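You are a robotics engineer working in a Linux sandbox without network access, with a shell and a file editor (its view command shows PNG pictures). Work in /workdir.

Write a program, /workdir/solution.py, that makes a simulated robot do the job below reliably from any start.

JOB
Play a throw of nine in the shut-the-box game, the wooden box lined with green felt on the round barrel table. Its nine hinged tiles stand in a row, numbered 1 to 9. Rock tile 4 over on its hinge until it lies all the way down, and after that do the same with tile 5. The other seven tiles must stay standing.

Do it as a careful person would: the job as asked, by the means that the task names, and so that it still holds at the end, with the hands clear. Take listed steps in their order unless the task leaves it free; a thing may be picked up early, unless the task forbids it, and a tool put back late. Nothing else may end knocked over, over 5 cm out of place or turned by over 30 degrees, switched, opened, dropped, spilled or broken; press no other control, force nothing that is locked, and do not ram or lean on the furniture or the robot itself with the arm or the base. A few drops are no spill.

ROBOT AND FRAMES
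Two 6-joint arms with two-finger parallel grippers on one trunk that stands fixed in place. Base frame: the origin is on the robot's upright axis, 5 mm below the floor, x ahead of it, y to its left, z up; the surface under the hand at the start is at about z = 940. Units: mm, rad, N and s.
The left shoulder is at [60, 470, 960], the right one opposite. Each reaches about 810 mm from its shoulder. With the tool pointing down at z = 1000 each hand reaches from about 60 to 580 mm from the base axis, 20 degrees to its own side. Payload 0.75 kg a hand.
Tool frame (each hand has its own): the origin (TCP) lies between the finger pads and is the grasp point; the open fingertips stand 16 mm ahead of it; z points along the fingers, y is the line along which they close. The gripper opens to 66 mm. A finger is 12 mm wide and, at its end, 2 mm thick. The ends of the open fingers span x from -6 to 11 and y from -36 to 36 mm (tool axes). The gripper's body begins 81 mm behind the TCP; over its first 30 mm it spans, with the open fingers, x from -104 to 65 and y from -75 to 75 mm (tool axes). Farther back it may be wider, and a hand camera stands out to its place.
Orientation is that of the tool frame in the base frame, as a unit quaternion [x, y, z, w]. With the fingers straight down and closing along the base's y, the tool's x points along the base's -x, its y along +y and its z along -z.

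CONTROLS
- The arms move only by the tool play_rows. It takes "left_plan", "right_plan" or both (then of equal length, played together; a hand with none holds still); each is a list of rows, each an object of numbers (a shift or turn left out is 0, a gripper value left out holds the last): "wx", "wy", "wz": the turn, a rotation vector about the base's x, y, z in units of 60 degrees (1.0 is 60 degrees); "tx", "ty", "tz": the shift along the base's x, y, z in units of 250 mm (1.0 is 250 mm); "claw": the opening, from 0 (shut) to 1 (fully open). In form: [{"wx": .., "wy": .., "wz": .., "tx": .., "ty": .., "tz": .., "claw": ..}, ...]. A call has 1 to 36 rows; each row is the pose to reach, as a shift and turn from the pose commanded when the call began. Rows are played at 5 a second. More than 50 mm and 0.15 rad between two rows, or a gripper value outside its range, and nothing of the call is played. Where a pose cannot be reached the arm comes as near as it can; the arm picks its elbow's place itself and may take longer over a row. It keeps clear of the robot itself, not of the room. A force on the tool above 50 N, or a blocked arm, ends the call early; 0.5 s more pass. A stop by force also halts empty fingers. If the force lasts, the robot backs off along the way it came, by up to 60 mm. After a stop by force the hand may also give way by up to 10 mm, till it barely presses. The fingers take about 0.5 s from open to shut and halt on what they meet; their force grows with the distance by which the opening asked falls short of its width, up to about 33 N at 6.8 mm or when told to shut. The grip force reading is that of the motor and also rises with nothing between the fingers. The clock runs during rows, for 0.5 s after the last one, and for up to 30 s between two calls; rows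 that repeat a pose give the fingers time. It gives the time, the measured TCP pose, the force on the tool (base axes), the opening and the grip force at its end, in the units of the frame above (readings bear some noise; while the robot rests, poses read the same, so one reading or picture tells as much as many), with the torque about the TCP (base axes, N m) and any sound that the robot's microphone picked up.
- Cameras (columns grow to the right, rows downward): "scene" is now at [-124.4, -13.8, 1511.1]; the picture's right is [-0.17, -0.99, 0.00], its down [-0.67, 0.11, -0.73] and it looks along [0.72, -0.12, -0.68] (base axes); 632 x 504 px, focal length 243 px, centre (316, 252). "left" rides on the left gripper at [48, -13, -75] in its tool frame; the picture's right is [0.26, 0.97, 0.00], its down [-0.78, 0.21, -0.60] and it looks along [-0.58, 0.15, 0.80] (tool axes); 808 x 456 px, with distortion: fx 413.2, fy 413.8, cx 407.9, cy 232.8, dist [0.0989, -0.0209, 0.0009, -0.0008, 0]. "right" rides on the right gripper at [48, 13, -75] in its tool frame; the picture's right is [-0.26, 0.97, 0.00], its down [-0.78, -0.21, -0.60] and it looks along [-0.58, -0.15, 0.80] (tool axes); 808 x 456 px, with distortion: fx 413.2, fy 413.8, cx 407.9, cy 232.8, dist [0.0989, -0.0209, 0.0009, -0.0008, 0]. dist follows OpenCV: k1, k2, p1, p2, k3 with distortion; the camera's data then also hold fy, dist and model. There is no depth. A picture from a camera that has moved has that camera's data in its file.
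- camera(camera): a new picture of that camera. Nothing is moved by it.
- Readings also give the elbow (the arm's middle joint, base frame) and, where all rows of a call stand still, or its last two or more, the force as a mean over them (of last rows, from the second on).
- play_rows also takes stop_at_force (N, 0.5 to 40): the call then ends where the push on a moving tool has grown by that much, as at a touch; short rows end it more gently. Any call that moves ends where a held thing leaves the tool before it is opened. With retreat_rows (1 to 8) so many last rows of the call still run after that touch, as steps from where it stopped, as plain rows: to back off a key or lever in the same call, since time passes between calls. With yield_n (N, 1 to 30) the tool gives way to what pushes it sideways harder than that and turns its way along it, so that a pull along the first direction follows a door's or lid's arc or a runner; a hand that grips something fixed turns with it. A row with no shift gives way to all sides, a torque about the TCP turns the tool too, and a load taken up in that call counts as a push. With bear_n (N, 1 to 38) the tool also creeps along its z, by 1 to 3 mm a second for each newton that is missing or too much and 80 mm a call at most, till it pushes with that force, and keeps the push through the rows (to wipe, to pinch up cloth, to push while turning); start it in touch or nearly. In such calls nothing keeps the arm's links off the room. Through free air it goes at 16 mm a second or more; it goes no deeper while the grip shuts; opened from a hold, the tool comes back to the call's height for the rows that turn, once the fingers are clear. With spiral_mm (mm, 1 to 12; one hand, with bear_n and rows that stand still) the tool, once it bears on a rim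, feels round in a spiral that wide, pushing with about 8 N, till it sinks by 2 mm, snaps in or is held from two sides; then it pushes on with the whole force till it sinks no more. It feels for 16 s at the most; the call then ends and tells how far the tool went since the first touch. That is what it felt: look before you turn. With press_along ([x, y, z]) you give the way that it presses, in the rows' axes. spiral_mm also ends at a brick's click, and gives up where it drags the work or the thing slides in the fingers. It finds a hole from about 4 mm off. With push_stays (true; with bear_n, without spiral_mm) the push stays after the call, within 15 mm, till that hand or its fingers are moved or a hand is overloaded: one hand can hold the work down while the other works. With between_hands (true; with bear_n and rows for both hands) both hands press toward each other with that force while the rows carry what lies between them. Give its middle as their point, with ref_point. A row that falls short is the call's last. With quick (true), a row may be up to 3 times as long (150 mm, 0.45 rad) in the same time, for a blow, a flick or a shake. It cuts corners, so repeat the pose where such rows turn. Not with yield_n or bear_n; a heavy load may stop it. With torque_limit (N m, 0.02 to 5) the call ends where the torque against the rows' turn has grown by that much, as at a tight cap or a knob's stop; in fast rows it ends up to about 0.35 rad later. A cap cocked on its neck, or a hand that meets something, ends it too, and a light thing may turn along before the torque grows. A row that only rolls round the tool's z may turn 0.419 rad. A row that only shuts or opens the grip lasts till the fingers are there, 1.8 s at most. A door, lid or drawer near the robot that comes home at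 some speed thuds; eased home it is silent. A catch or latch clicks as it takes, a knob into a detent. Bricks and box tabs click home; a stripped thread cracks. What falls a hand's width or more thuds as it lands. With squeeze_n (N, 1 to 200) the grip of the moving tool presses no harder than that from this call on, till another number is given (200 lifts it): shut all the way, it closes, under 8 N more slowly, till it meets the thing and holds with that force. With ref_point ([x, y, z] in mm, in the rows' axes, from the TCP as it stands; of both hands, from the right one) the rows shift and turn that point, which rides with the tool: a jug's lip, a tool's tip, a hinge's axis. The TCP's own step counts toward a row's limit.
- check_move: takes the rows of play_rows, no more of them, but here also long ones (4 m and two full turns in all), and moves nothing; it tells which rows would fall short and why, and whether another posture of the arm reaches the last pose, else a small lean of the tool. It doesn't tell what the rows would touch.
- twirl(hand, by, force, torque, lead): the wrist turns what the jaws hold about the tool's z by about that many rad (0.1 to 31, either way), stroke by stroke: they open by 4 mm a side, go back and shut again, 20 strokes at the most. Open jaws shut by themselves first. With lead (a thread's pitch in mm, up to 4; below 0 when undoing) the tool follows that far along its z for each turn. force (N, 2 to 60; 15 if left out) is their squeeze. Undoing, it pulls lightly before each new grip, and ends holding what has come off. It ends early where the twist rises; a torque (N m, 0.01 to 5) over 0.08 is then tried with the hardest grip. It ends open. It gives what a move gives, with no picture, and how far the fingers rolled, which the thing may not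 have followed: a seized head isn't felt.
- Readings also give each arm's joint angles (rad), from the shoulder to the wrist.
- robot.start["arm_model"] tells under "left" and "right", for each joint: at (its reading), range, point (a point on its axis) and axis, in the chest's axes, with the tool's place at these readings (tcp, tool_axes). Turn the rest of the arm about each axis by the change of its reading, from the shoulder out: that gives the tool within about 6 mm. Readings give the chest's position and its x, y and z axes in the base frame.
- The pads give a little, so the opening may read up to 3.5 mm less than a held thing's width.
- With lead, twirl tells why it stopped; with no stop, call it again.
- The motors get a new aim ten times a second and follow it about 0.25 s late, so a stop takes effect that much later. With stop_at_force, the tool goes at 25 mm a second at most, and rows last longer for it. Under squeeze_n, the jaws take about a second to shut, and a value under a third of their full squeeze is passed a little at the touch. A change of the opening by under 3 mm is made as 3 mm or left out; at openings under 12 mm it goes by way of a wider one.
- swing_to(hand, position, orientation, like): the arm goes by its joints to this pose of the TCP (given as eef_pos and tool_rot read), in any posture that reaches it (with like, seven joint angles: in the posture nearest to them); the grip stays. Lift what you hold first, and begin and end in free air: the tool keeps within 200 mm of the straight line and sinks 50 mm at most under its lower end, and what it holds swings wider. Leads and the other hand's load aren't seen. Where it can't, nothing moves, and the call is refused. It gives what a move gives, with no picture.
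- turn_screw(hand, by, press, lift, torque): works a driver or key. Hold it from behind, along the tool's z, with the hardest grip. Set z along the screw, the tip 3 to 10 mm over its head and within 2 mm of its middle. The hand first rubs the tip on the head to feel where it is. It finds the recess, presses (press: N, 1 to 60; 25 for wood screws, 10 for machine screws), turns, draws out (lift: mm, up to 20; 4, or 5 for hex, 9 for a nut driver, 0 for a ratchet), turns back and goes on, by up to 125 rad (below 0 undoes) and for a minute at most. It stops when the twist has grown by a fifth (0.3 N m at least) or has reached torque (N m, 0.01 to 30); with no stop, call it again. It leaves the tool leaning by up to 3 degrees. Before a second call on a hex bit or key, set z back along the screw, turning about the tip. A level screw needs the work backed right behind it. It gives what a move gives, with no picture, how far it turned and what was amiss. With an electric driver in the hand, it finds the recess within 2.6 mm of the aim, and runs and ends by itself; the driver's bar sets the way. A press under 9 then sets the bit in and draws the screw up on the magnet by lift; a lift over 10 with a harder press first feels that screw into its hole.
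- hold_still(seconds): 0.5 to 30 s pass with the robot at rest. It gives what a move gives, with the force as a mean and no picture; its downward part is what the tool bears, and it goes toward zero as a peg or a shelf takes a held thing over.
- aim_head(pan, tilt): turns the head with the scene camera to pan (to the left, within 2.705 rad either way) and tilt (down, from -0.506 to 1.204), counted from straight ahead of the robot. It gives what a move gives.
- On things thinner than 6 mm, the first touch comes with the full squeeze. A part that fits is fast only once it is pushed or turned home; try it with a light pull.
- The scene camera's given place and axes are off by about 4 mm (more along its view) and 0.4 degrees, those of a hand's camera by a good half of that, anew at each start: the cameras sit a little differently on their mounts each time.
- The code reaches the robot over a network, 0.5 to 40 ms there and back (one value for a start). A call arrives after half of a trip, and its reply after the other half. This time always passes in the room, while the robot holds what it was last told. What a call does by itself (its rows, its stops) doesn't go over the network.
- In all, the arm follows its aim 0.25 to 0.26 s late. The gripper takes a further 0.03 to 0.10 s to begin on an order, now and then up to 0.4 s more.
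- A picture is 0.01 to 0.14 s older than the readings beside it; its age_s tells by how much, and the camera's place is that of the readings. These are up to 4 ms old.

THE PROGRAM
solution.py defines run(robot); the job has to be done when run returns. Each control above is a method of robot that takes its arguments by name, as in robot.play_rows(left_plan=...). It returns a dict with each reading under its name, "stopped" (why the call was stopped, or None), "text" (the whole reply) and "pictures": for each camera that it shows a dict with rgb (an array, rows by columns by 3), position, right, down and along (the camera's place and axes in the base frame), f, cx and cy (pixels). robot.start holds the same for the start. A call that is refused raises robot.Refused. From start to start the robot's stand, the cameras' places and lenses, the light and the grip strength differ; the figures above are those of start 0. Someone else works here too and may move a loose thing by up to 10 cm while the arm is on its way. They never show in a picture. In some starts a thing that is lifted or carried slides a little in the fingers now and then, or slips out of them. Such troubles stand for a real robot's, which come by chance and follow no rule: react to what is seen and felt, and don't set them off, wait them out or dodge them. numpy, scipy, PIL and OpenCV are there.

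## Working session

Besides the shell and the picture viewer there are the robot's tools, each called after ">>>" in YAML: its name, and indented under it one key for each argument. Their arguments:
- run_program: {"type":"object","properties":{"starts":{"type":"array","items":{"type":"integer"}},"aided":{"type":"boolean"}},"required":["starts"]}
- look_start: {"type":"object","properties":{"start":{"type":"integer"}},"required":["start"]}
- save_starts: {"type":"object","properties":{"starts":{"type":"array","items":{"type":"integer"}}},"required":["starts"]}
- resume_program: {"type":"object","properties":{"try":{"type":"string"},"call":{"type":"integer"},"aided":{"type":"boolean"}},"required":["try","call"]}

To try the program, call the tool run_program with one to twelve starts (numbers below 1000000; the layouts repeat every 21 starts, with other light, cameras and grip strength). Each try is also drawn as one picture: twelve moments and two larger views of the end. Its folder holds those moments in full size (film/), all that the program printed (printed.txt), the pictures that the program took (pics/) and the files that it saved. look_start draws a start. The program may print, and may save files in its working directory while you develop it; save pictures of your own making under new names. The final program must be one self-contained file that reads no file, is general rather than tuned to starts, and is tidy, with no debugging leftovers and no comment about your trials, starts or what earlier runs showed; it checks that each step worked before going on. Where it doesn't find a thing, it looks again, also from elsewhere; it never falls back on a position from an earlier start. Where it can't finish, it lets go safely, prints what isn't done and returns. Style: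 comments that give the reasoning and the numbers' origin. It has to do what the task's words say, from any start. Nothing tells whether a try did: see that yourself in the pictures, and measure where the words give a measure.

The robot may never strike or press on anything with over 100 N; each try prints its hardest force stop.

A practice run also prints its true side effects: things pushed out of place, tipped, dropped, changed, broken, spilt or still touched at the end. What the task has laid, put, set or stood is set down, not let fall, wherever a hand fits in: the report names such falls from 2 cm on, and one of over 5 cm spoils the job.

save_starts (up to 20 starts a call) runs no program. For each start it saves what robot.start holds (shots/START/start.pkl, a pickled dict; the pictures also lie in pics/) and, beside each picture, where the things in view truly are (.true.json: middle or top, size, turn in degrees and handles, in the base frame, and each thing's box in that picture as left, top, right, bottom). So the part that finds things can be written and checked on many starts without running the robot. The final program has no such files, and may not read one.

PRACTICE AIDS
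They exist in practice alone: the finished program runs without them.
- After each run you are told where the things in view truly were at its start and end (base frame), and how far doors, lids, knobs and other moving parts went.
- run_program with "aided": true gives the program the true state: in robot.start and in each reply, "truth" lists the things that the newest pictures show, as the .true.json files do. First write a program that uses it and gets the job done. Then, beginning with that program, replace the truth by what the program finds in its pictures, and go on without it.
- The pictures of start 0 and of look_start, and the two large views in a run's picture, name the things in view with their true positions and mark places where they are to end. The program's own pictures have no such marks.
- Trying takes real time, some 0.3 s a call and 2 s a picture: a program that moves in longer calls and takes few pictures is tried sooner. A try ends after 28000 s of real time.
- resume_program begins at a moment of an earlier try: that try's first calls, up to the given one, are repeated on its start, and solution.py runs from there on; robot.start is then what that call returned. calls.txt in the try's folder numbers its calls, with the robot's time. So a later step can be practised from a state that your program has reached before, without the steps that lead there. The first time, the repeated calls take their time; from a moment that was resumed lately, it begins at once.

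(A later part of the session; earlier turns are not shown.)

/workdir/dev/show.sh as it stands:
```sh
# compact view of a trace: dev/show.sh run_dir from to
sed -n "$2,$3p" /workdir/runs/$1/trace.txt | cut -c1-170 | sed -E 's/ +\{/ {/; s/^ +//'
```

```bash
cd /workdir; cat src/a_vision.py
```

```text
from collections import namedtuple

import cv2
import numpy as np
from scipy.spatial.transform import Rotation

# ---------------------------------------------------------------------------
# The game's shape
#
# Box frame (mm): origin under the box's middle, x along the row from tile 1 to
# tile 9, y from the felt ("front") to the tiles ("rear"), z up.  The sizes are
# the game's own.  Where it stands comes from the pictures alone.
# ---------------------------------------------------------------------------
BOX_HALF = np.array([170.0, 100.0])
WALL_THICK, WALL_HIGH, WALL_ROUND = 10.0, 29.5, 4.0
FLOOR_Z, FELT_END = 8.0, 15.0
TILES = range(1, 10)
TILE_PITCH, HINGE_Y, HINGE_Z = 34.0, 60.0, 22.0
TILE_WIDE, TILE_THICK, TILE_FOOT, TILE_TOP, TILE_ROUND = 26.0, 6.0, -4.0, 45.5, 0.5
TILE_LEAN = 20.0    # degrees that a standing tile (hinge angle 0) leans to the rear
TILE_DOWN = 105.0   # hinge angle at which a tile lies on its stop

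# A finger's end in the tool frame (mm).  Behind it the finger widens like a
# pyramid, up to a round knuckle on the camera's side.
TIP = np.array([8.2, 0.0, 15.2])   # the corner nearest to the camera; paths are given for it
TIP_WIDE, TIP_THICK = 9.7, 2.6
FLARE_NEAR, FLARE_FAR, FLARE_OUTER, FLARE_INNER = 0.2, 0.36, 0.44, 0.1   # per mm behind the end
OPEN_WIDTH = 66.0

POINT_SPACING = 0.012   # rad between the sample points of an edge: 5 px in a hand camera

Block = namedtuple("Block", "centre axes half rounding")
Edges = namedtuple("Edges", "points directions")
Pose = namedtuple("Pose", "axes place")
Fit = namedtuple("Fit", "pose evidence share")


def turn(rotation_vector):
    return Rotation.from_rotvec(rotation_vector).as_matrix()


def turn_between(start, end):
    return Rotation.from_matrix(end @ start.T).as_rotvec()


def tile_point(tile, angle, along, back=0.0):
    """The point `along` a tile from its hinge and `back` behind its middle plane."""
    lean = np.radians(TILE_LEAN - angle)
    return np.array([TILE_PITCH * (tile - 5),
                     HINGE_Y + along * np.sin(lean) + back * np.cos(lean),
                     HINGE_Z + along * np.cos(lean) - back * np.sin(lean)])


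def tile_block(tile, angle):
    return Block(tile_point(tile, angle, (TILE_FOOT + TILE_TOP) / 2),
                 turn([np.radians(angle - TILE_LEAN), 0, 0]),
                 np.array([TILE_WIDE, TILE_THICK, TILE_TOP - TILE_FOOT]) / 2, TILE_ROUND)


def wall_block(across, side):
    """The wall at the low (side -1) or high (side 1) end of axis `across`."""
    centre, half = np.array([0, 0, WALL_HIGH / 2]), np.r_[BOX_HALF, WALL_HIGH / 2]
    centre[across] = side * (BOX_HALF[across] - WALL_THICK / 2)
    half[across] = WALL_THICK / 2
    return Block(centre, np.eye(3), half, WALL_ROUND)


def line(start, end):
    """A straight edge as points 1 mm apart."""
    start, end = np.array(start, float), np.array(end, float)
    length = np.linalg.norm(end - start)
    direction = (end - start) / length
    steps = np.arange(0, length, 1.0)[:, None]
    return Edges(start + steps * direction, np.ones_like(steps) * direction)


def join(parts):
    parts = [Edges(np.zeros((0, 3)), np.zeros((0, 3))), *parts]
    return Edges(*(np.vstack(column) for column in zip(*parts)))


def block_edges(block, eye, axis):
    """Those rounded edges along `axis` that face the eye."""
    parts = []
    way, radius = block.axes[:, axis], block.rounding
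    reach = way * (block.half[axis] - 3 * radius)
    i, j = (axis + 1) % 3, (axis + 2) % 3
    for first in (block.axes[:, i], -block.axes[:, i]):
        for second in (block.axes[:, j], -block.axes[:, j]):
            core = (block.centre + first * (block.half[i] - radius)
                    + second * (block.half[j] - radius))
            sight = eye - core - way * ((eye - core) @ way)
            distance = np.linalg.norm(sight)
            least, most = sorted([sight @ first, sight @ second])
            if least <= radius < most:
                # An outline: it lies where the line of sight grazes the rounding.
                outward = np.cross(way, sight / distance)
                outward *= np.sign(outward @ (first + second))
            elif least > 0.25 * distance and radius <= TILE_ROUND:
                # A crease between two faces in view.  The walls' are too blunt to show.
                outward = (first + second) / np.sqrt(2)
            else:
                continue
            middle = core + radius * outward
            if middle[2] > FLOOR_Z:
                parts.append(line(middle - reach, middle + reach))
    return join(parts)


def tile_edges(block, eye):
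    return join([block_edges(block, eye, 0), block_edges(block, eye, 2)])


def visible(edges, blocks, eye):
    """Thins the points evenly as seen from `eye` and drops those that a block hides."""
    sight = edges.points - eye
    apart = np.linalg.norm(np.cross(sight, edges.directions), axis=1) / (sight ** 2).sum(1)
    kept = np.diff(np.floor(np.cumsum(apart) / POINT_SPACING), prepend=0) > 0
    edges = Edges(edges.points[kept], edges.directions[kept])
    seen = np.ones(len(edges.points), bool)
    for block in blocks:
        start = (edges.points - block.centre) @ block.axes
        way = (eye - edges.points) @ block.axes + 1e-9
        half = block.half - 0.4 * block.rounding - 0.3   # else a block hides its own outline
        bounds = np.sort([(-half - start) / way, (half - start) / way], axis=0)
        enters, leaves = bounds[0].max(1), bounds[1].min(1)
        seen &= (enters > leaves) | (leaves < 0) | (enters > 1)
    return Edges(edges.points[seen], edges.directions[seen])


def box_blocks(angles):
    return ([tile_block(tile, angle) for tile, angle in angles.items()]
            + [wall_block(across, side) for across in (0, 1) for side in (-1, 1)])


def box_edges(angles, eye):
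    """All edges of the game that show from `eye`, with the tiles at these hinge angles."""
    (x, y), (inner_x, inner_y) = BOX_HALF, BOX_HALF - WALL_THICK
    parts = [tile_edges(tile_block(tile, angle), eye) for tile, angle in angles.items()]
    for felt_y in (-inner_y, FELT_END):
        parts.append(line([10 - inner_x, felt_y, FLOOR_Z], [inner_x - 10, felt_y, FLOOR_Z]))
    for side in (-1, 1):
        parts += [block_edges(wall_block(0, side), eye, 1),
                  block_edges(wall_block(1, side), eye, 0),
                  line([side * inner_x, 10 - inner_y, FLOOR_Z],
                       [side * inner_x, FELT_END - 5, FLOOR_Z]),
                  line([side * x, 12 - y, 0], [side * x, y - 12, 0]),
                  line([12 - x, side * y, 0], [x - 12, side * y, 0])]
    return visible(join(parts), box_blocks(angles), eye)


def finger_corners(side, width, behind):
    """A finger's corners `behind` its end: near outer, near inner, far outer, far inner."""
    return np.array([[x, side * (width / 2 + y), TIP[2] - behind]
                     for x in (TIP[0] + FLARE_NEAR * behind, TIP[0] - TIP_WIDE - FLARE_FAR * behind)
                     for y in (TIP_THICK + FLARE_OUTER * behind, FLARE_INNER * behind)])


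def finger_edges(width):
    """The outlines of both open fingers as their own camera sees them."""
    parts = []
    for side in (-1, 1):
        end, front, back = (finger_corners(side, width, behind) for behind in (0, 2, 30))
        parts += [line(front[0], back[0]), line(front[3], back[3]),
                  line(0.8 * end[1] + 0.2 * end[3], 0.2 * end[1] + 0.8 * end[3])]
    return join(parts)


# ---------------------------------------------------------------------------
# Fitting a shape's edges to a picture
#
# Colours and light vary too much to go by, so only edges count.
# ---------------------------------------------------------------------------
EDGE_FLOOR = 0.02    # change of log brightness per pixel below which grain drowns an edge
EDGE_BINS = 8        # edge directions told apart in the coarse search
CHANCE = 0.25        # how well a point in the wrong place matches on average


class Picture:
    """A camera's picture without its lens distortion, with the edges in it."""

    def __init__(self, shot):
        self.focal = np.array([shot["f"], shot.get("fy", shot["f"])])
        self.centre = np.array([shot["cx"], shot["cy"]])
        axes = np.c_[shot["right"], shot["down"], shot["along"]]
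        self.pose = Pose(Rotation.from_matrix(axes).as_matrix(), np.array(shot["position"], float))
        rgb = np.asarray(shot["rgb"], np.float32)
        self.size = np.array(rgb.shape[1::-1])
        lens = np.vstack([np.c_[np.diag(self.focal), self.centre], [0, 0, 1]])
        source, _ = cv2.initUndistortRectifyMap(lens, np.array(shot.get("dist", np.zeros(5)), float),
                                                None, lens, rgb.shape[1::-1], cv2.CV_32FC2)
        self.usable = ((source > 2) & (source < self.size - 3)).all(2).astype(np.uint8)
        self.usable[[0, -1]] = self.usable[:, [0, -1]] = 0
        # In the logarithm an edge is as strong in shade as in light; the 20 tames dark grain.
        self.shade = np.log(20 + cv2.remap(rgb, source, None, cv2.INTER_LINEAR,
                                           borderMode=cv2.BORDER_REPLICATE))
        smooth = cv2.GaussianBlur(self.shade, (0, 0), 1.0)
        self.slopes = [cv2.Sobel(smooth, -1, 1, 0) / 8, cv2.Sobel(smooth, -1, 0, 1) / 8]

    def project(self, points, pose):
        """Pixels of the points; the pose may be a stack of poses."""
        seen = (points - pose.place[..., None, :]) @ pose.axes
        depth = np.maximum(seen[..., 2:], 1.0)
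        return seen[..., :2] / depth * self.focal + self.centre - 0.5

    def lookup(self, pixels):
        """Row and column of each pixel; those outside go to the unusable border."""
        whole = np.clip(pixels + 0.5, 0, self.size - 1).astype(int)
        return whole[..., 1], whole[..., 0]

    def normals(self, edges, pose):
        pixels = self.project(edges.points, pose)
        way = self.project(edges.points + 0.5 * edges.directions, pose) - pixels
        way /= np.linalg.norm(way, axis=1, keepdims=True) + 1e-9
        return pixels, np.c_[-way[:, 1], way[:, 0]]

    def mask_fingers(self, mount, width):
        """Marks what the hand's own fingers and knuckles cover as unusable."""
        for side in (-1, 1):
            blade = np.vstack([finger_corners(side, width, behind) for behind in (0, 62)])
            knuckle = np.array([[x, side * (width / 2 + y), z] for y in (0, 24)
                                for x, z in ((0, -44), (22, -44), (31, -52), (0, -68))])
            for part in (blade, knuckle):
                hull = cv2.convexHull(self.project(part, mount).astype(np.int32))
                cv2.fillConvexPoly(self.usable, hull, 0)
                cv2.polylines(self.usable, [hull], True, 0, 12)

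    def nearness(self, widths):
        """For each width (px), how near each pixel is to an edge of each direction.

        What the neighbourhood scores anyway is taken off, so that clutter doesn't attract.
        """
        gx, gy = self.slopes
        direction = 0.5 * np.arctan2(2 * (gx * gy).sum(2), (gx * gx - gy * gy).sum(2))
        strength = np.minimum(100 / EDGE_FLOOR * np.sqrt((gx * gx + gy * gy).sum(2)), 30000)
        found = cv2.Canny((strength * np.cos(direction)).astype(np.int16),
                          (strength * np.sin(direction)).astype(np.int16), 100, 200, L2gradient=True)
        maps = [[] for _ in widths]
        for index in range(EDGE_BINS):
            aligned = np.abs(np.sin(direction - np.pi * index / EDGE_BINS)) < 0.3
            distance = cv2.distanceTransform(1 - (found > 0) * aligned * self.usable, cv2.DIST_L2, 3)
            for stack, width in zip(maps, widths):
                near = np.exp(-0.5 * (np.minimum(distance, 99) / width) ** 2)
                stack.append((near - 0.7 * cv2.blur(near, (61, 61))) * self.usable)
        return np.array(maps)

    def match(self, edges, pose, width):
        """Looks across each model edge for the nearest picture edge of its direction.

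        Returns those edges' pixels, the normals, a weight from 0 to 1, and what is in view.
        """
        pixels, normals = self.normals(edges, pose)
        in_view = self.usable[self.lookup(pixels)] > 0
        if not in_view.any():
            return pixels, normals, np.zeros(len(pixels)), in_view
        steps = np.arange(-3 * width, 3 * width + 0.01, 0.5)
        probes = (pixels[:, None] + steps[:, None] * normals[:, None]).astype(np.float32)
        gx, gy = (cv2.remap(slope, probes, None, cv2.INTER_LINEAR) for slope in self.slopes)
        nx, ny = normals.T[:, :, None, None]
        across = ((gx * nx + gy * ny) ** 2).sum(2)
        askew = ((gy * nx - gx * ny) ** 2).sum(2)
        peak = (across >= np.roll(across, 1, 1)) & (across > np.roll(across, -1, 1))
        # The 16 halves the weight of an edge that runs 14 degrees off.
        quality = peak * across / (across + 16 * askew + EDGE_FLOOR ** 2)
        quality *= np.exp(-0.5 * (steps / width) ** 2) * self.usable[self.lookup(probes)]
        best = steps[quality.argmax(1)]
        return pixels + best[:, None] * normals, normals, quality.max(1) * in_view, in_view

    def evidence(self, edges, pose):
        """How much better than chance the edges match, and the share of them that does."""
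        *_, weights, in_view = self.match(edges, pose, 1.5)
        return weights.sum() - CHANCE * in_view.sum(), weights.sum() / max(in_view.sum(), 1)


class Search:
    """Finds the camera's pose in a shape's frame, near a guess.

    A change of pose is six numbers: a turn about `pivot` and a shift, each
    counted in its expected `spread` (degrees, mm).
    """

    def __init__(self, picture, edges_from, guess, pivot, spread):
        self.picture, self.edges_from, self.guess, self.pivot = picture, edges_from, guess, pivot
        self.spread = np.r_[np.radians(spread[:3]), spread[3:]]

    def pose(self, change):
        change = change * self.spread
        turned = turn(change[..., :3])
        return Pose(turned @ self.guess.axes,
                    self.pivot + turned @ (self.guess.place - self.pivot) + change[..., 3:])

    def pixel_rates(self, points, change):
        """How far the points' pixels move with each of the six numbers."""
        pixels = self.picture.project(points, self.pose(change + 0.01 * np.eye(7, 6, -1)))
        return (pixels[1:] - pixels[0]) / 0.01

    def candidates(self, draws, count=10):
        """Scores many random poses roughly; returns the best that differ from each other."""
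        picture, random = self.picture, np.random.default_rng(0)
        edges = self.edges_from(self.guess.place)
        pixels, normals = picture.normals(edges, self.guess)
        near = np.flatnonzero((np.abs(pixels - picture.size / 2) < picture.size / 2 + 60).all(1))
        if len(near) == 0:
            return []
        near = random.permutation(near)[:300]
        points = edges.points[near]
        bins = np.rint(np.arctan2(*normals[near].T[::-1]) / np.pi * EDGE_BINS).astype(int) % EDGE_BINS

        def score(changes, nearness):
            return np.concatenate([
                nearness[(bins, *picture.lookup(picture.project(points, self.pose(part))))].sum(1)
                for part in np.array_split(changes, 1 + len(changes) // 1000)])

        rough, fine = picture.nearness((6.0, 3.0))
        changes = 1.2 * random.normal(size=(draws, 6))
        changes = changes[np.argsort(-score(changes, rough))[:150]]
        # Each then climbs by random steps that move the points a few pixels.
        rates = self.pixel_rates(points, np.zeros(6)).reshape(6, -1)
        metric = rates @ rates.T / len(points)
        for step in (4.0, 3.0, 2.0):
            stride = np.linalg.cholesky(np.linalg.inv(metric / step ** 2 + 4 * np.eye(6)))
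            trials = changes[:, None] + random.normal(size=(len(changes), 25, 6)) @ stride.T
            trials[:, 0] = changes
            scores = score(trials.reshape(-1, 6), fine).reshape(len(changes), -1)
            changes = trials[np.arange(len(changes)), scores.argmax(1)]
        distinct = []
        for change in changes[np.argsort(-scores.max(1))]:
            if all((change - other) @ metric @ (change - other) > 8 ** 2 for other in distinct):
                distinct.append(change)
        return distinct[:count]

    def refine(self, change):
        """Least squares on the nearest edges, sought in an ever narrower band."""
        for width in (4, 3, 2, 2, 1.5):
            edges = self.edges_from(self.pose(change).place)
            found, normals, weights, _ = self.picture.match(edges, self.pose(change), width)
            rates = (self.pixel_rates(edges.points, change) * normals).sum(2)
            for _ in range(3):
                misses = ((found - self.picture.project(edges.points, self.pose(change))) * normals).sum(1)
                # An edge's points err together, so each counts as if 3 px unsure.
                pull = rates * weights / (1 + (2 * misses / width) ** 2) / 3 ** 2
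                change = change + np.linalg.solve(pull @ rates.T + np.eye(6), pull @ misses - change)
        pose = self.pose(change)
        evidence, share = self.picture.evidence(self.edges_from(pose.place), pose)
        # Of two poses that match alike, the one nearer to the guess is the likelier.
        return Fit(pose, evidence - change @ change, share)

    def best(self, draws):
        fits = [self.refine(change) for change in [np.zeros(6), *self.candidates(draws)]]
        return max(fits, key=lambda fit: fit.evidence)


def measure_tile(picture, pose, angles, tile):
    """A tile's hinge angle, or None where too little of the tile shows."""
    others = box_blocks({other: angle for other, angle in angles.items() if other != tile})

    def evidence(angle):
        edges = tile_edges(tile_block(tile, angle), pose.place)
        return picture.evidence(visible(edges, others, pose.place), pose)[0]

    rough = max(np.arange(0, TILE_DOWN + 1, 1.5), key=evidence)
    angle = max(rough + np.arange(-1, 1.1, 0.5), key=evidence)
    return float(angle) if evidence(angle) > 4 else None


def felt_spots(picture, count=3):
    """Box poses (base frame) at which a patch of the felt's size is greener than its rim."""
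    cell, table = 4.0, 940.0   # mm; the felt's height is only needed roughly here
    xs, ys = np.arange(150, 1050, cell), np.arange(-550, 450, cell)
    grid = np.stack([*np.meshgrid(xs, ys), np.full((len(ys), len(xs)), table + FLOOR_Z)], -1)
    pixels = picture.project(grid.reshape(-1, 3), picture.pose).reshape(len(ys), len(xs), 2)
    green = cv2.remap(picture.shade[..., 1] - picture.shade[..., 0], pixels.astype(np.float32),
                      None, cv2.INTER_LINEAR, borderMode=cv2.BORDER_REPLICATE)
    around = np.stack(np.meshgrid(*[np.arange(-220, 221, cell)] * 2), -1)
    front = WALL_THICK - BOX_HALF[1]
    half = np.array([BOX_HALF[0] - WALL_THICK, (FELT_END - front) / 2])
    yaws, scores = np.radians(np.arange(-40, 41, 4)), []
    for yaw in yaws:
        local = around @ turn([0, 0, yaw])[:2, :2] - [0, (FELT_END + front) / 2]
        outside = (np.abs(local) - half).max(2)
        felt, rim = outside < 0, (outside > 0) & (outside < 25)
        scores.append(cv2.filter2D(green, -1, felt / felt.sum() - rim / rim.sum()))
    scores, spots = np.array(scores), []
    for _ in range(count):
        index, row, column = np.unravel_index(scores.argmax(), scores.shape)
        spots.append(Pose(turn([0, 0, yaws[index]]), np.array([xs[column], ys[row], table])))
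        scores[:, np.hypot(*(grid[..., :2] - spots[-1].place[:2]).transpose(2, 0, 1)) < 80] = -np.inf
    return spots


def seen_from(frame, pose):
    """The pose in the axes of `frame`."""
    return Pose(frame.axes.T @ pose.axes, frame.axes.T @ (pose.place - frame.place))


def frame_holding(pose, local):
    """The frame in which `pose` reads as `local`."""
    axes = pose.axes @ local.axes.T
    return Pose(axes, pose.place - axes @ local.place)


def find_box(picture, angles):
    """The box's pose in the base frame from the head's picture, and how well it fits."""
    fits = [Search(picture, lambda eye: box_edges(angles, eye), seen_from(spot, picture.pose),
                   np.zeros(3), [0.3, 0.3, 3, 10, 10, 6]).best(1000)
            for spot in felt_spots(picture)]
    fit = max(fits, key=lambda fit: fit.evidence)
    box = frame_holding(picture.pose, fit.pose)
    yaw = np.arctan2(box.axes[1, 0], box.axes[0, 0])
    return Pose(turn([0, 0, yaw]), box.place), fit
```

```bash
cd /workdir; ls runs | tail -20; grep -n "== stroke\|== survey\|TROUBLE" runs/015_start18/trace.txt; cat dev/sum.py
```

```text
009_start14
009_start16
009_start5
009_start7
009_start9
010_start16
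010_start5
011_start16
012_start16
013_start16
014_start0
014_start16
014_start5
014_start7
015_start0
015_start13
015_start14
015_start18
015_start5
015_start7
8:== survey right
32:== survey left
36:== stroke 4
102:== survey left
108:== stroke 5
171:!! TROUBLE stroke stopped in row 1 (right hand): the force on the tool passed its limit at 50 N (the readings are from after the stop) (hand on the other arm); the commanded pose is now the measured one
175:!! TROUBLE park stopped in row 4 (right hand): the held thing left the tool; the commanded pose is now the measured one
186:== survey right
219:== survey right
# one-screen summary of traced runs
import sys,re,glob,pickle,numpy as np
for pat in sys.argv[1:]:
  for d in sorted(glob.glob('/workdir/runs/'+pat+'*')):
    L=open(d+'/trace.txt').read().splitlines()
    print('#',d.split('/')[-1],'|',open(d+'/printed.txt').read().strip().replace('\n',' / ')[:300])
    seg=None;segs=[]
    for i,l in enumerate(L):
        if l.startswith('=='):
            seg=[l,i+1,[]]; segs.append(seg)
        elif seg: seg[2].append(l)
    for name,i,ls in segs:
        if 'stroke' not in name: continue
        two=[l for l in ls if '| r' in l]
        if not two: print('   ',name,'@',i,'no push'); continue
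        F=[[np.linalg.norm([float(x) for x in m.split()]) for m in re.findall(r'F\[([^\]]*)\]',l)] for l in two]
        T=np.array([[float(x) for x in re.search(r'tip\[([^\]]*)\]',l).group(1).split()] for l in two])
        bx=[m for l in ls for m in re.findall(r'\}\(([^)]*)\)',l)]
        ang=re.findall(r'\{[^{}]*\}\(',two[-1])
        sh=[float(x) for l in ls for x in re.findall(r' sh([0-9.]+)',l)]
        print('   ',name[3:],'@%d'%i,'steps',len(two),'Fmax',np.max(F,0).round(),'x %.0f..%.0f'%(T[:,0].min(),T[:,0].max()),'zmax %.0f'%T[:,2].max(),'end',T[-2].round(),'minsh',min(sh),'fails',sum('FAIL' in l for l in ls),*( [ang[0][:-1],bx[0],'->',bx[-1]] if bx else []))
    S=[e for e in pickle.load(open(d+'/log.pkl','rb')) if e['spread'][0]==3]
    print('    surveys',' '.join('%s%.2f%s'%(e['side'][0],e['share'],{k:e['after'].get(k) for k in e['measure'] if abs(e['after'].get(k,9))>3} or '') for e in S),'| find',*[re.search(r'sh([0-9.]+)',l).group(1) for l in L if l.startswith('FIND')])
```

```bash
cd /workdir; sh dev/show.sh 015_start18 36 176
```

```text
== stroke 4
30 l d[32 -13 -3] tip[-74.7 156.2 92.4] F[-12 9 -4] {}(489 -41 959 y-5)
LOOK 4 l OK ev303 sh0.75 doff[-1.1 -1.1 -1.1] tw[2 -2 -2] tip[-75.9 155.2 91.1] {} {}(489 -41 959 y-5)
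32 l d[0 0 0] tip[-74.6 155.5 91.9] w0 F[-13 10 -5] {}(489 -41 959 y-5)
33 l d[24 -34 -29] tip[-46.8 125.4 61.6] F[-14 11 -6] {}(489 -41 959 y-5)
LOOK 5 l OK ev161 sh0.76 doff[-0.8 -1.0 -0.8] tw[2 -2 -2] tip[-47.5 124.3 60.8] {} {}(489 -41 959 y-5)
35 r d[0 0 -10] tip[-12.6 -94.9 14.0] F[4 4 15] {}(489 -41 959 y-5)
36 r d[0 0 -10] tip[-12.9 -94.9 14.0] F[-8 -5 14] {}(489 -40 959 y-5)
37 r d[0 0 -10] tip[-12.9 -94.8 13.9] F[-13 -8 22] {}(489 -40 959 y-5)
38 r d[0 0 -10] tip[-12.1 -94.6 13.9] F[-22 -21 22] {}(490 -40 959 y-5)
39 l d[13 -23 -8] tip[-33.3 101.3 52.1] F[-15 14 -6] {}(490 -40 959 y-5)
LOOK 6 l OK ev159 sh0.71 doff[-0.2 -0.1 0.4] tw[2 -2 -2] tip[-33.3 101.1 52.4] {} {}(490 -40 959 y-5)
41 l d[-0 -4 -0] tip[-33.0 98.0 51.9] F[-15 14 -6] | r d[0 0 0] F[-20 -19 23] {}(490 -40 959 y-5)
42 l d[-0 -4 -0] tip[-32.5 93.7 52.5] F[-15 15 -6] | r d[0 0 0] F[-21 -19 23] {}(490 -40 959 y-5)
LOOK 7 l OK ev130 sh0.69 doff[0.3 0.3 0.2] tw[2 -2 -2] tip[-32.3 93.8 52.8] {} {}(490 -40 959 y-5)
44 l d[-0 -4 -0] tip[-32.6 89.7 52.0] F[-15 15 -6] | r d[0 0 0] F[-20 -18 23] {}(490 -40 959 y-5)
45 l d[-0 -4 -0] tip[-33.0 87.1 51.2] F[-16 16 -6] | r d[0 0 0] F[-20 -18 22] {}(490 -40 959 y-5)
LOOK 8 l OK ev136 sh0.70 doff[-0.1 -0.1 0.4] tw[2 -2 -2] tip[-33.0 87.1 51.3] {} {}(490 -40 959 y-5)
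47 l d[-0 -4 0] tip[-31.7 86.7 51.7] F[-19 21 -6] | r d[0 0 0] F[-18 -15 24] {}(491 -41 959 y-5)
48 l d[-3 -5 -0] tip[-31.7 86.5 52.1] F[-18 24 -5] | r d[-1 1 0] F[-16 -17 24] {}(492 -41 959 y-5)
LOOK 9 l OK ev123 sh0.68 doff[-0.4 0.4 -0.3] tw[2 -2 -2] tip[-33.0 87.2 51.4] {} {}(492 -41 959 y-5)
50 l d[-3 -4 -0] tip[-32.6 86.9 51.8] F[-7 16 1] | r d[-1 1 0] F[-7 -5 31] {}(493 -42 959 y-5)
51 l d[-3 -4 -0] tip[-32.9 86.6 51.5] F[-15 25 -2] | r d[-1 1 0] F[-13 -13 27] {}(493 -42 959 y-5)
LOOK 10 l OK ev124 sh0.67 doff[0.1 -0.3 0.1] tw[2 -2 -2] tip[-32.9 87.1 51.5] {} {}(493 -42 959 y-5)
53 l d[-3 -4 -0] tip[-31.7 85.2 51.9] F[2 14 6] | r d[-1 1 0] F[-11 -15 27] {4: 1.3}(494 -43 959 y-5)
54 l d[-3 -5 -0] tip[-32.9 86.3 51.9] F[-10 26 -0] | r d[-2 2 0] F[-1 -4 32] {4: 1.3}(494 -43 959 y-5)
LOOK 11 l OK ev130 sh0.68 doff[-0.0 -0.1 -0.0] tw[2 -2 -2] tip[-32.9 86.1 51.8] {} {4: 1.3}(494 -43 959 y-5)
56 l d[-3 -5 -0] tip[-32.9 81.3 53.6] F[-14 29 -3] | r d[-2 2 0] F[6 3 40] {4: 7.7}(494 -43 959 y-5)
57 l d[-0 -4 2] tip[-33.1 76.8 54.6] F[-13 30 -4] | r d[-1 1 -0] F[-4 -7 34] {4: 13.2}(494 -43 959 y-5)
LOOK 12 l OK ev139 sh0.67 doff[-0.1 0.4 0.0] tw[2 -2 -2] tip[-33.2 77.1 54.6] {} {4: 13.2}(494 -43 959 y-5)
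59 l d[-0 -4 -1] tip[-33.5 75.3 55.2] F[-9 26 2] | r d[-1 1 -0] F[-2 -7 33] {4: 16.3}(494 -43 959 y-5)
60 l d[-0 -4 -1] tip[-33.4 70.3 55.8] F[-12 30 -1] | r d[-1 1 -0] F[-11 -18 25] {4: 23.1}(494 -43 959 y-5)
LOOK 13 l OK ev130 sh0.62 doff[-0.3 -0.1 0.2] tw[2 -2 -2] tip[-33.6 70.4 55.7] {} {4: 23.1}(494 -43 959 y-5)
62 l d[0 -4 -4] tip[-32.9 63.1 54.4] F[-14 30 -0] | r d[-1 1 -0] F[4 -4 34] {4: 34.2}(494 -43 959 y-5)
63 l d[1 -3 -5] tip[-32.0 62.0 49.9] F[-12 30 2] | r d[-1 1 -0] F[7 -3 36] {4: 38.1}(494 -43 959 y-5)
LOOK 14 l OK ev115 sh0.59 doff[-0.5 0.0 0.5] tw[2 -2 -2] tip[-32.4 61.8 50.2] {} {4: 38.1}(494 -43 959 y-5)
65 l d[-1 -4 1] tip[-29.4 58.2 52.2] F[-13 31 -0] | r d[-1 1 -0] F[5 -8 34] {4: 42.3}(494 -43 959 y-5)
66 l d[-2 -3 -1] tip[-29.4 56.5 51.8] F[-12 29 -1] | r d[-1 1 -0] F[8 -6 34] {4: 45.3}(494 -43 959 y-5)
LOOK 15 l OK ev108 sh0.55 doff[-0.6 0.0 0.2] tw[2 -2 -2] tip[-29.8 56.5 52.1] {} {4: 45.3}(494 -43 959 y-5)
68 l d[-2 -4 0] tip[-30.0 54.1 51.7] F[-11 31 -1] | r d[-1 1 -0] F[5 -9 32] {4: 48.9}(494 -43 959 y-5)
69 l d[-2 -3 -0] tip[-30.1 53.1 51.0] F[-9 31 -0] | r d[-1 1 -0] F[10 -5 35] {4: 50.8}(494 -43 959 y-5)
LOOK 16 l OK ev112 sh0.56 doff[-0.1 0.3 1.3] tw[2 -3 -2] tip[-29.7 53.4 52.0] {} {4: 50.8}(494 -43 959 y-5)
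71 l d[-4 -4 -2] tip[-29.9 51.2 51.1] F[8 13 10] | r d[-2 2 0] F[18 2 37] {4: 54.6}(494 -43 959 y-5)
72 l d[-1 -3 -0] tip[-30.0 48.5 49.5] F[-9 33 -2] | r d[-1 1 -0] F[11 -6 33] {4: 59.4}(494 -43 959 y-5)
LOOK 17 l OK ev122 sh0.59 doff[-0.2 -0.1 -0.2] tw[2 -3 -2] tip[-30.0 48.3 49.3] {} {4: 59.4}(494 -43 959 y-5)
74 l d[-1 -3 -3] tip[-30.4 44.7 47.2] F[-11 33 -1] | r d[-0 0 -0] F[8 -10 30] {4: 65.7}(494 -43 959 y-5)
75 l d[-1 -4 -2] tip[-33.3 38.1 46.0] F[-8 30 -0] | r d[-1 0 -0] F[-3 -22 20] {4: 72.4}(492 -45 959 y-5)
LOOK 18 l OK ev124 sh0.59 doff[1.3 -0.3 -2.2] tw[2 -2 -2] tip[-30.5 39.2 43.8] {} {4: 72.4}(492 -45 959 y-5)
77 l d[1 -2 -5] tip[-31.7 36.0 43.1] F[-11 32 3] | r d[0 -0 -0] F[10 -4 34] {4: 75.6}(492 -45 959 y-5)
78 l d[0 -2 -4] tip[-31.0 35.3 42.2] F[-9 31 6] | r d[-0 0 -0] F[9 -5 36] {4: 77.2}(492 -45 959 y-5)
LOOK 19 l OK ev115 sh0.55 doff[0.6 -0.2 0.1] tw[2 -2 -2] tip[-30.4 35.2 42.0] {} {4: 77.2}(492 -45 959 y-5)
80 l d[-1 -2 -3] tip[-32.0 26.3 41.4] F[6 12 14] | r d[-0 1 -0] F[6 -10 34] {4: 85.8}(492 -45 959 y-5)
81 l d[2 3 -6] tip[-31.7 25.4 39.8] F[-0 17 10] | r d[0 -0 -0] F[0 -14 32] {4: 88.2}(492 -44 959 y-5)
LOOK 20 l OK ev93 sh0.57 doff[0.0 0.7 0.5] tw[1 -2 -2] tip[-31.9 25.5 40.4] {} {4: 88.2}(492 -44 959 y-5)
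83 l d[0 1 -5] tip[-31.9 25.0 39.0] F[-4 20 10] | r d[-0 0 -0] F[-3 -18 29] {4: 90.4}(492 -44 959 y-5)
84 l d[0 1 -5] tip[-33.2 24.6 36.5] F[-5 20 9] | r d[-0 0 -0] F[-5 -26 23] {4: 94.7}(491 -44 959 y-5)
LOOK 21 l OK ev112 sh0.63 doff[-0.0 -0.2 -0.3] tw[1 -2 -2] tip[-32.4 23.5 35.9] {} {4: 94.7}(491 -44 959 y-5)
86 l d[2 3 -5] tip[-33.7 22.7 29.4] F[7 6 14] | r d[1 -1 -0] F[-4 -20 23] {4: 105.0}(489 -42 959 y-5)
87 l d[1 3 -5] tip[-32.3 21.6 29.3] F[19 -9 25] | r d[0 -0 -0] F[-10 -27 19] {4: 105.0}(489 -42 959 y-5)
LOOK 22 l OK ev96 sh0.59 doff[-0.0 -0.1 0.2] tw[1 -2 -2] tip[-32.3 21.5 29.2] {} {4: 105.0}(489 -42 959 y-5)
89 l d[-0 2 -8] tip[-32.4 21.8 29.4] F[2 8 18] | r d[-0 0 0] F[-10 -27 20] {4: 105.0}(489 -42 959 y-5)
90 l d[-0 2 -8] tip[-32.4 21.7 29.5] F[8 -1 23] | r d[-0 0 0] F[4 -11 28] {4: 105.0}(489 -42 959 y-5)
LOOK 23 l OK ev93 sh0.60 doff[0.0 -0.1 -0.0] tw[1 -2 -2] tip[-32.3 21.5 29.2] {} {4: 105.0}(489 -42 959 y-5)
92 l d[20 4 46] tip[-32.2 21.3 29.8] F[-18 20 -6] | r d[21 -21 37] F[2 6 10] {4: 105.0}(489 -42 959 y-5)
93 l d[-2 3 69] tip[-30.9 19.9 70.2] F[1 0 -9] {4: 105.0}(489 -42 959 y-5)
94 l d[-2 3 29] tip[-31.3 21.2 99.1] F[0 -0 -6] {4: 105.0}(489 -42 959 y-5)
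== survey left
95 l d[4 133 1] tip[-40.5 154.7 112.1] F[15 -13 4] {4: 105.0}(489 -42 959 y-5)
96 l d[-1 -0 -12] tip[-43.3 157.3 104.7] F[13 -9 5] {4: 105.0}(489 -42 959 y-5)
97 l d[0 0 0] tip[-43.6 157.2 104.2] w66 F[11 -8 4] {4: 105.0}(489 -42 959 y-5)
LOOK 24 l OK ev241 sh0.71 doff[2.8 -0.5 -2.0] tw[2 -2 -2] tip[-40.6 156.6 102.3] {4: 105.0} {4: 105.0}(489 -42 959 y-5)
== slide [508.5 -40.4 937.4]
== stroke 5
99 l d[-2 1 -10] tip[-43.8 156.0 88.2] F[16 -12 5] {4: 105.0}(489 -42 959 y-5)
LOOK 25 l OK ev271 sh0.72 doff[-0.3 0.3 0.3] tw[2 -2 -2] tip[-44.2 156.4 88.5] {} {4: 105.0}(489 -42 959 y-5)
101 l d[0 0 0] tip[-43.8 156.5 88.0] w0 F[17 -12 5] {4: 105.0}(489 -42 959 y-5)
102 l d[24 -35 -26] tip[-19.1 128.2 77.6] F[-14 10 -4] {4: 105.0}(489 -42 959 y-5)
103 l d[3 -5 -15] tip[-16.9 123.8 61.8] F[-13 12 -4] {4: 105.0}(489 -42 959 y-5)
LOOK 26 l OK ev160 sh0.70 doff[-0.3 -1.3 0.2] tw[2 -2 -3] tip[-17.3 122.7 62.2] {} {4: 105.0}(489 -42 959 y-5)
105 r d[0 0 -10] tip[-12.6 -94.9 13.1] F[-1 2 14] {4: 105.0}(489 -42 959 y-5)
106 r d[0 0 -10] tip[-12.5 -94.8 13.0] F[-3 -1 20] {4: 105.0}(489 -42 959 y-5)
107 r d[0 0 -10] tip[-12.9 -94.8 13.0] F[-20 -15 16] {4: 105.0}(490 -42 959 y-5)
108 r d[0 0 -10] tip[-12.8 -95.0 12.9] F[-18 -17 25] {4: 105.0}(490 -42 959 y-5)
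109 l d[14 -22 -10] tip[-1.4 102.4 51.9] F[-16 14 -5] {4: 105.0}(490 -42 959 y-5)
LOOK 27 l OK ev159 sh0.71 doff[-0.6 -0.6 0.3] tw[2 -2 -3] tip[-2.0 101.8 52.1] {} {4: 105.0}(490 -42 959 y-5)
111 l d[-0 -4 0] tip[-2.0 96.5 51.7] F[-16 14 -6] | r d[0 0 -0] F[-18 -16 24] {4: 105.0}(490 -42 959 y-5)
112 l d[-0 -4 0] tip[-1.8 92.5 52.3] F[-16 14 -6] | r d[0 0 -0] F[-17 -15 24] {4: 105.0}(490 -42 959 y-5)
LOOK 28 l OK ev142 sh0.70 doff[-0.1 0.4 0.1] tw[2 -2 -3] tip[-2.1 93.0 52.4] {} {4: 105.0}(490 -42 959 y-5)
114 l d[-0 -4 0] tip[-1.4 90.1 51.6] F[-17 13 -5] | r d[0 0 -0] F[-17 -16 24] {4: 105.0}(490 -42 959 y-5)
115 l d[-0 -4 -0] tip[-1.2 86.5 51.9] F[-17 13 -6] | r d[0 0 -0] F[-17 -16 24] {4: 105.0}(490 -42 959 y-5)
LOOK 29 l OK ev142 sh0.68 doff[-0.3 0.2 0.6] tw[2 -2 -3] tip[-1.3 86.7 52.0] {} {4: 105.0}(490 -42 959 y-5)
117 l d[-0 -4 -0] tip[-1.5 85.7 52.7] F[-20 20 -5] | r d[0 0 -0] F[-18 -16 25] {4: 105.0}(490 -42 959 y-5)
118 l d[-3 -5 -0] tip[0.1 85.1 52.5] F[-19 22 -5] | r d[-1 1 0] F[-19 -17 23] {4: 105.0}(491 -43 959 y-5)
LOOK 30 l OK ev140 sh0.67 doff[-0.4 0.0 0.0] tw[2 -2 -3] tip[-1.4 86.0 52.3] {} {4: 105.0}(491 -43 959 y-5)
120 l d[-3 -5 -0] tip[-0.9 85.8 52.6] F[-14 20 -1] | r d[-1 1 0] F[-20 -21 20] {4: 105.0}(492 -43 959 y-5)
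121 l d[-3 -5 -0] tip[-0.8 85.6 52.7] F[-18 25 -4] | r d[-1 1 0] F[-12 -14 26] {4: 105.0}(492 -43 959 y-5)
LOOK 31 l OK ev145 sh0.68 doff[-0.6 0.2 -0.2] tw[2 -2 -2] tip[-1.3 85.9 52.3] {} {4: 105.0}(492 -43 959 y-5)
123 l d[-3 -5 -0] tip[0.6 84.8 52.6] F[-16 27 -3] | r d[-1 1 0] F[-5 -6 31] {4: 105.0, 5: 0.2}(494 -45 959 y-5)
124 l d[-3 -5 -0] tip[-0.6 84.5 53.0] F[-15 28 -3] | r d[-1 1 0] F[3 2 40] {4: 105.0, 5: 2.0}(494 -45 959 y-5)
LOOK 32 l OK ev146 sh0.69 doff[0.3 0.1 0.3] tw[2 -2 -2] tip[-1.4 84.5 52.9] {} {4: 105.0, 5: 2.0}(494 -45 959 y-5)
126 l d[-0 -3 2] tip[-1.2 82.7 54.0] F[-13 28 -3] | r d[-1 1 -0] F[-11 -13 32] {4: 105.0, 5: 4.3}(495 -45 959 y-5)
127 l d[-0 -4 2] tip[-1.4 78.5 55.2] F[-17 31 -5] | r d[-1 1 -0] F[-9 -14 28] {4: 105.0, 5: 10.1}(495 -45 959 y-5)
LOOK 33 l OK ev142 sh0.68 doff[-0.2 0.3 -0.5] tw[2 -2 -2] tip[-1.4 78.9 54.8] {} {4: 105.0, 5: 10.1}(495 -45 959 y-5)
129 l d[-1 -4 -0] tip[-1.5 75.5 55.2] F[-15 31 -3] | r d[-1 1 -0] F[-8 -13 28] {4: 105.0, 5: 14.9}(495 -45 959 y-5)
130 l d[-0 -4 -2] tip[-1.4 72.1 55.9] F[-10 28 0] | r d[-1 1 -0] F[-13 -22 21] {4: 105.0, 5: 19.1}(495 -46 959 y-5)
LOOK 34 l OK ev149 sh0.66 doff[-0.2 -0.0 0.2] tw[2 -2 -2] tip[-1.4 72.6 55.9] {} {4: 105.0, 5: 19.1}(495 -46 959 y-5)
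132 l d[-0 -4 -2] tip[-1.1 68.8 56.2] F[-13 29 0] | r d[-1 1 0] F[-2 -10 28] {4: 105.0, 5: 24.2}(495 -46 959 y-5)
133 l d[-0 -4 -2] tip[-1.0 62.9 55.8] F[-14 30 -1] | r d[-1 1 0] F[1 -10 30] {4: 105.0, 5: 32.6}(495 -46 959 y-5)
LOOK 35 l OK ev154 sh0.62 doff[-0.3 -0.1 -0.0] tw[2 -2 -2] tip[-1.3 63.2 55.9] {} {4: 105.0, 5: 32.6}(495 -46 959 y-5)
135 l d[1 -4 -4] tip[0.3 59.4 52.8] F[-15 30 -2] | r d[-1 1 -0] F[2 -10 29] {4: 105.0, 5: 39.0}(495 -46 959 y-5)
136 l d[-1 -3 -2] tip[2.9 57.9 52.7] F[-15 30 0] | r d[-1 1 -0] F[1 -13 27] {4: 105.0, 5: 41.5}(495 -46 959 y-5)
LOOK 36 l OK ev128 sh0.58 doff[0.0 0.3 0.3] tw[2 -2 -2] tip[3.0 57.8 52.6] {} {4: 105.0, 5: 41.5}(495 -46 959 y-5)
138 l d[-4 -3 0] tip[2.4 53.7 51.9] F[14 8 13] | r d[-1 1 -0] F[10 -1 38] {4: 105.0, 5: 47.7}(495 -46 959 y-5)
139 l d[-2 -3 -1] tip[2.2 53.5 51.8] F[-11 31 -0] | r d[-1 1 -0] F[9 -4 35] {4: 105.0, 5: 48.1}(495 -46 959 y-5)
LOOK 37 l OK ev129 sh0.58 doff[-0.1 0.0 0.2] tw[2 -2 -2] tip[2.1 53.4 52.0] {} {4: 105.0, 5: 48.1}(495 -46 959 y-5)
141 l d[-5 -4 -2] tip[1.8 53.1 52.1] F[7 16 10] | r d[-2 2 0] F[14 -1 38] {4: 105.0, 5: 48.8}(495 -46 959 y-5)
142 l d[-5 -4 -2] tip[1.9 52.3 51.8] F[6 20 9] | r d[-2 2 0] F[11 -5 36] {4: 105.0, 5: 50.1}(495 -46 959 y-5)
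LOOK 38 l OK ev127 sh0.57 doff[0.1 -0.1 0.3] tw[2 -2 -2] tip[2.1 52.1 51.5] {} {4: 105.0, 5: 50.2}(495 -46 959 y-5)
144 l d[-5 -4 -3] tip[2.2 50.6 51.1] F[-3 29 4] | r d[-2 2 0] F[13 -6 35] {4: 105.0, 5: 52.9}(494 -46 959 y-5)
145 l d[-3 -3 1] tip[2.2 50.3 51.1] F[-2 31 4] | r d[-1 1 -0] F[16 -3 37] {4: 105.0, 5: 53.0}(494 -46 959 y-5)
LOOK 39 l OK ev125 sh0.58 doff[0.0 0.3 0.0] tw[2 -2 -2] tip[2.0 50.4 50.9] {} {4: 105.0, 5: 53.0}(494 -46 959 y-5)
147 l d[-5 -4 -2] tip[2.0 49.1 50.3] F[2 30 5] | r d[-2 2 0] F[11 -12 32] {4: 105.0, 5: 55.2}(494 -46 959 y-5)
148 l d[-3 -3 1] tip[1.6 47.2 49.4] F[-2 37 1] | r d[-1 1 -0] F[1 -22 25] {4: 105.0, 5: 58.3}(494 -46 959 y-5)
LOOK 40 l OK ev123 sh0.57 doff[-0.1 0.2 0.0] tw[2 -2 -2] tip[1.7 47.4 49.4] {} {4: 105.0, 5: 58.3}(494 -46 959 y-5)
150 l d[-1 -3 -3] tip[1.9 44.7 47.7] F[-2 35 2] | r d[-0 0 -0] F[7 -18 28] {4: 105.0, 5: 63.2}(494 -46 959 y-5)
151 l d[-2 -3 -2] tip[-0.3 41.6 44.8] F[-3 36 3] | r d[-0 0 -0] F[-4 -27 22] {4: 105.0, 5: 69.4}(492 -45 959 y-5)
LOOK 41 l OK ev123 sh0.57 doff[0.2 0.0 0.2] tw[2 -2 -2] tip[2.2 41.5 44.7] {} {4: 105.0, 5: 69.4}(492 -45 959 y-5)
153 l d[-1 -3 -3] tip[2.4 39.3 42.8] F[17 19 17] | r d[1 -1 -0] F[3 -17 27] {4: 105.0, 5: 75.1}(492 -46 959 y-5)
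154 l d[-1 -2 -3] tip[2.4 38.6 41.8] F[15 21 18] | r d[1 -1 -0] F[5 -15 28] {4: 105.0, 5: 77.3}(492 -46 959 y-5)
LOOK 42 l OK ev130 sh0.61 doff[-0.3 -0.8 -0.8] tw[2 -2 -2] tip[2.1 38.1 40.8] {} {4: 105.0, 5: 77.3}(492 -46 959 y-5)
156 l d[-3 -4 -6] tip[2.0 35.4 38.3] F[-6 42 7] | r d[0 -0 -0] F[5 -14 29] {4: 105.0, 5: 84.4}(492 -46 959 y-5)
157 l d[-0 -2 -4] tip[2.3 34.7 37.4] F[-2 38 11] | r d[1 -1 -0] F[13 -4 38] {4: 105.0, 5: 86.6}(492 -46 959 y-5)
LOOK 43 l OK ev135 sh0.62 doff[0.2 0.2 -0.2] tw[2 -2 -2] tip[2.3 34.7 37.1] {} {4: 105.0, 5: 86.6}(492 -46 959 y-5)
159 l d[-3 -4 -6] tip[-1.9 23.6 33.0] F[9 22 14] | r d[0 -0 0] F[11 -4 37] {4: 105.0, 5: 99.4}(492 -45 959 y-5)
160 l d[10 9 -7] tip[-37.8 -12.6 12.2] F[11 -14 4] | r d[3 -3 -0] F[-0 -2 0] stopped in row 1 (right hand): the force on the tool passed its limit at 50 N (the reading
!! TROUBLE stroke stopped in row 1 (right hand): the force on the tool passed its limit at 50 N (the readings are from after the stop) (hand on the other arm); the comman
== park left
161 l d[-1 2 86] tip[-29.3 -20.4 36.4] F[-3 3 -30] {4: 105.0, 5: 103.1}(486 -34 959 y-4)
162 l d[-2 3 62] tip[-25.9 -21.2 58.9] F[3 -4 3] stopped in row 4 (right hand): the held thing left the tool; the commanded pose is now the measured one {4: 105.0, 5: 
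!! TROUBLE park stopped in row 4 (right hand): the held thing left the tool; the commanded pose is now the measured one
== park left
```

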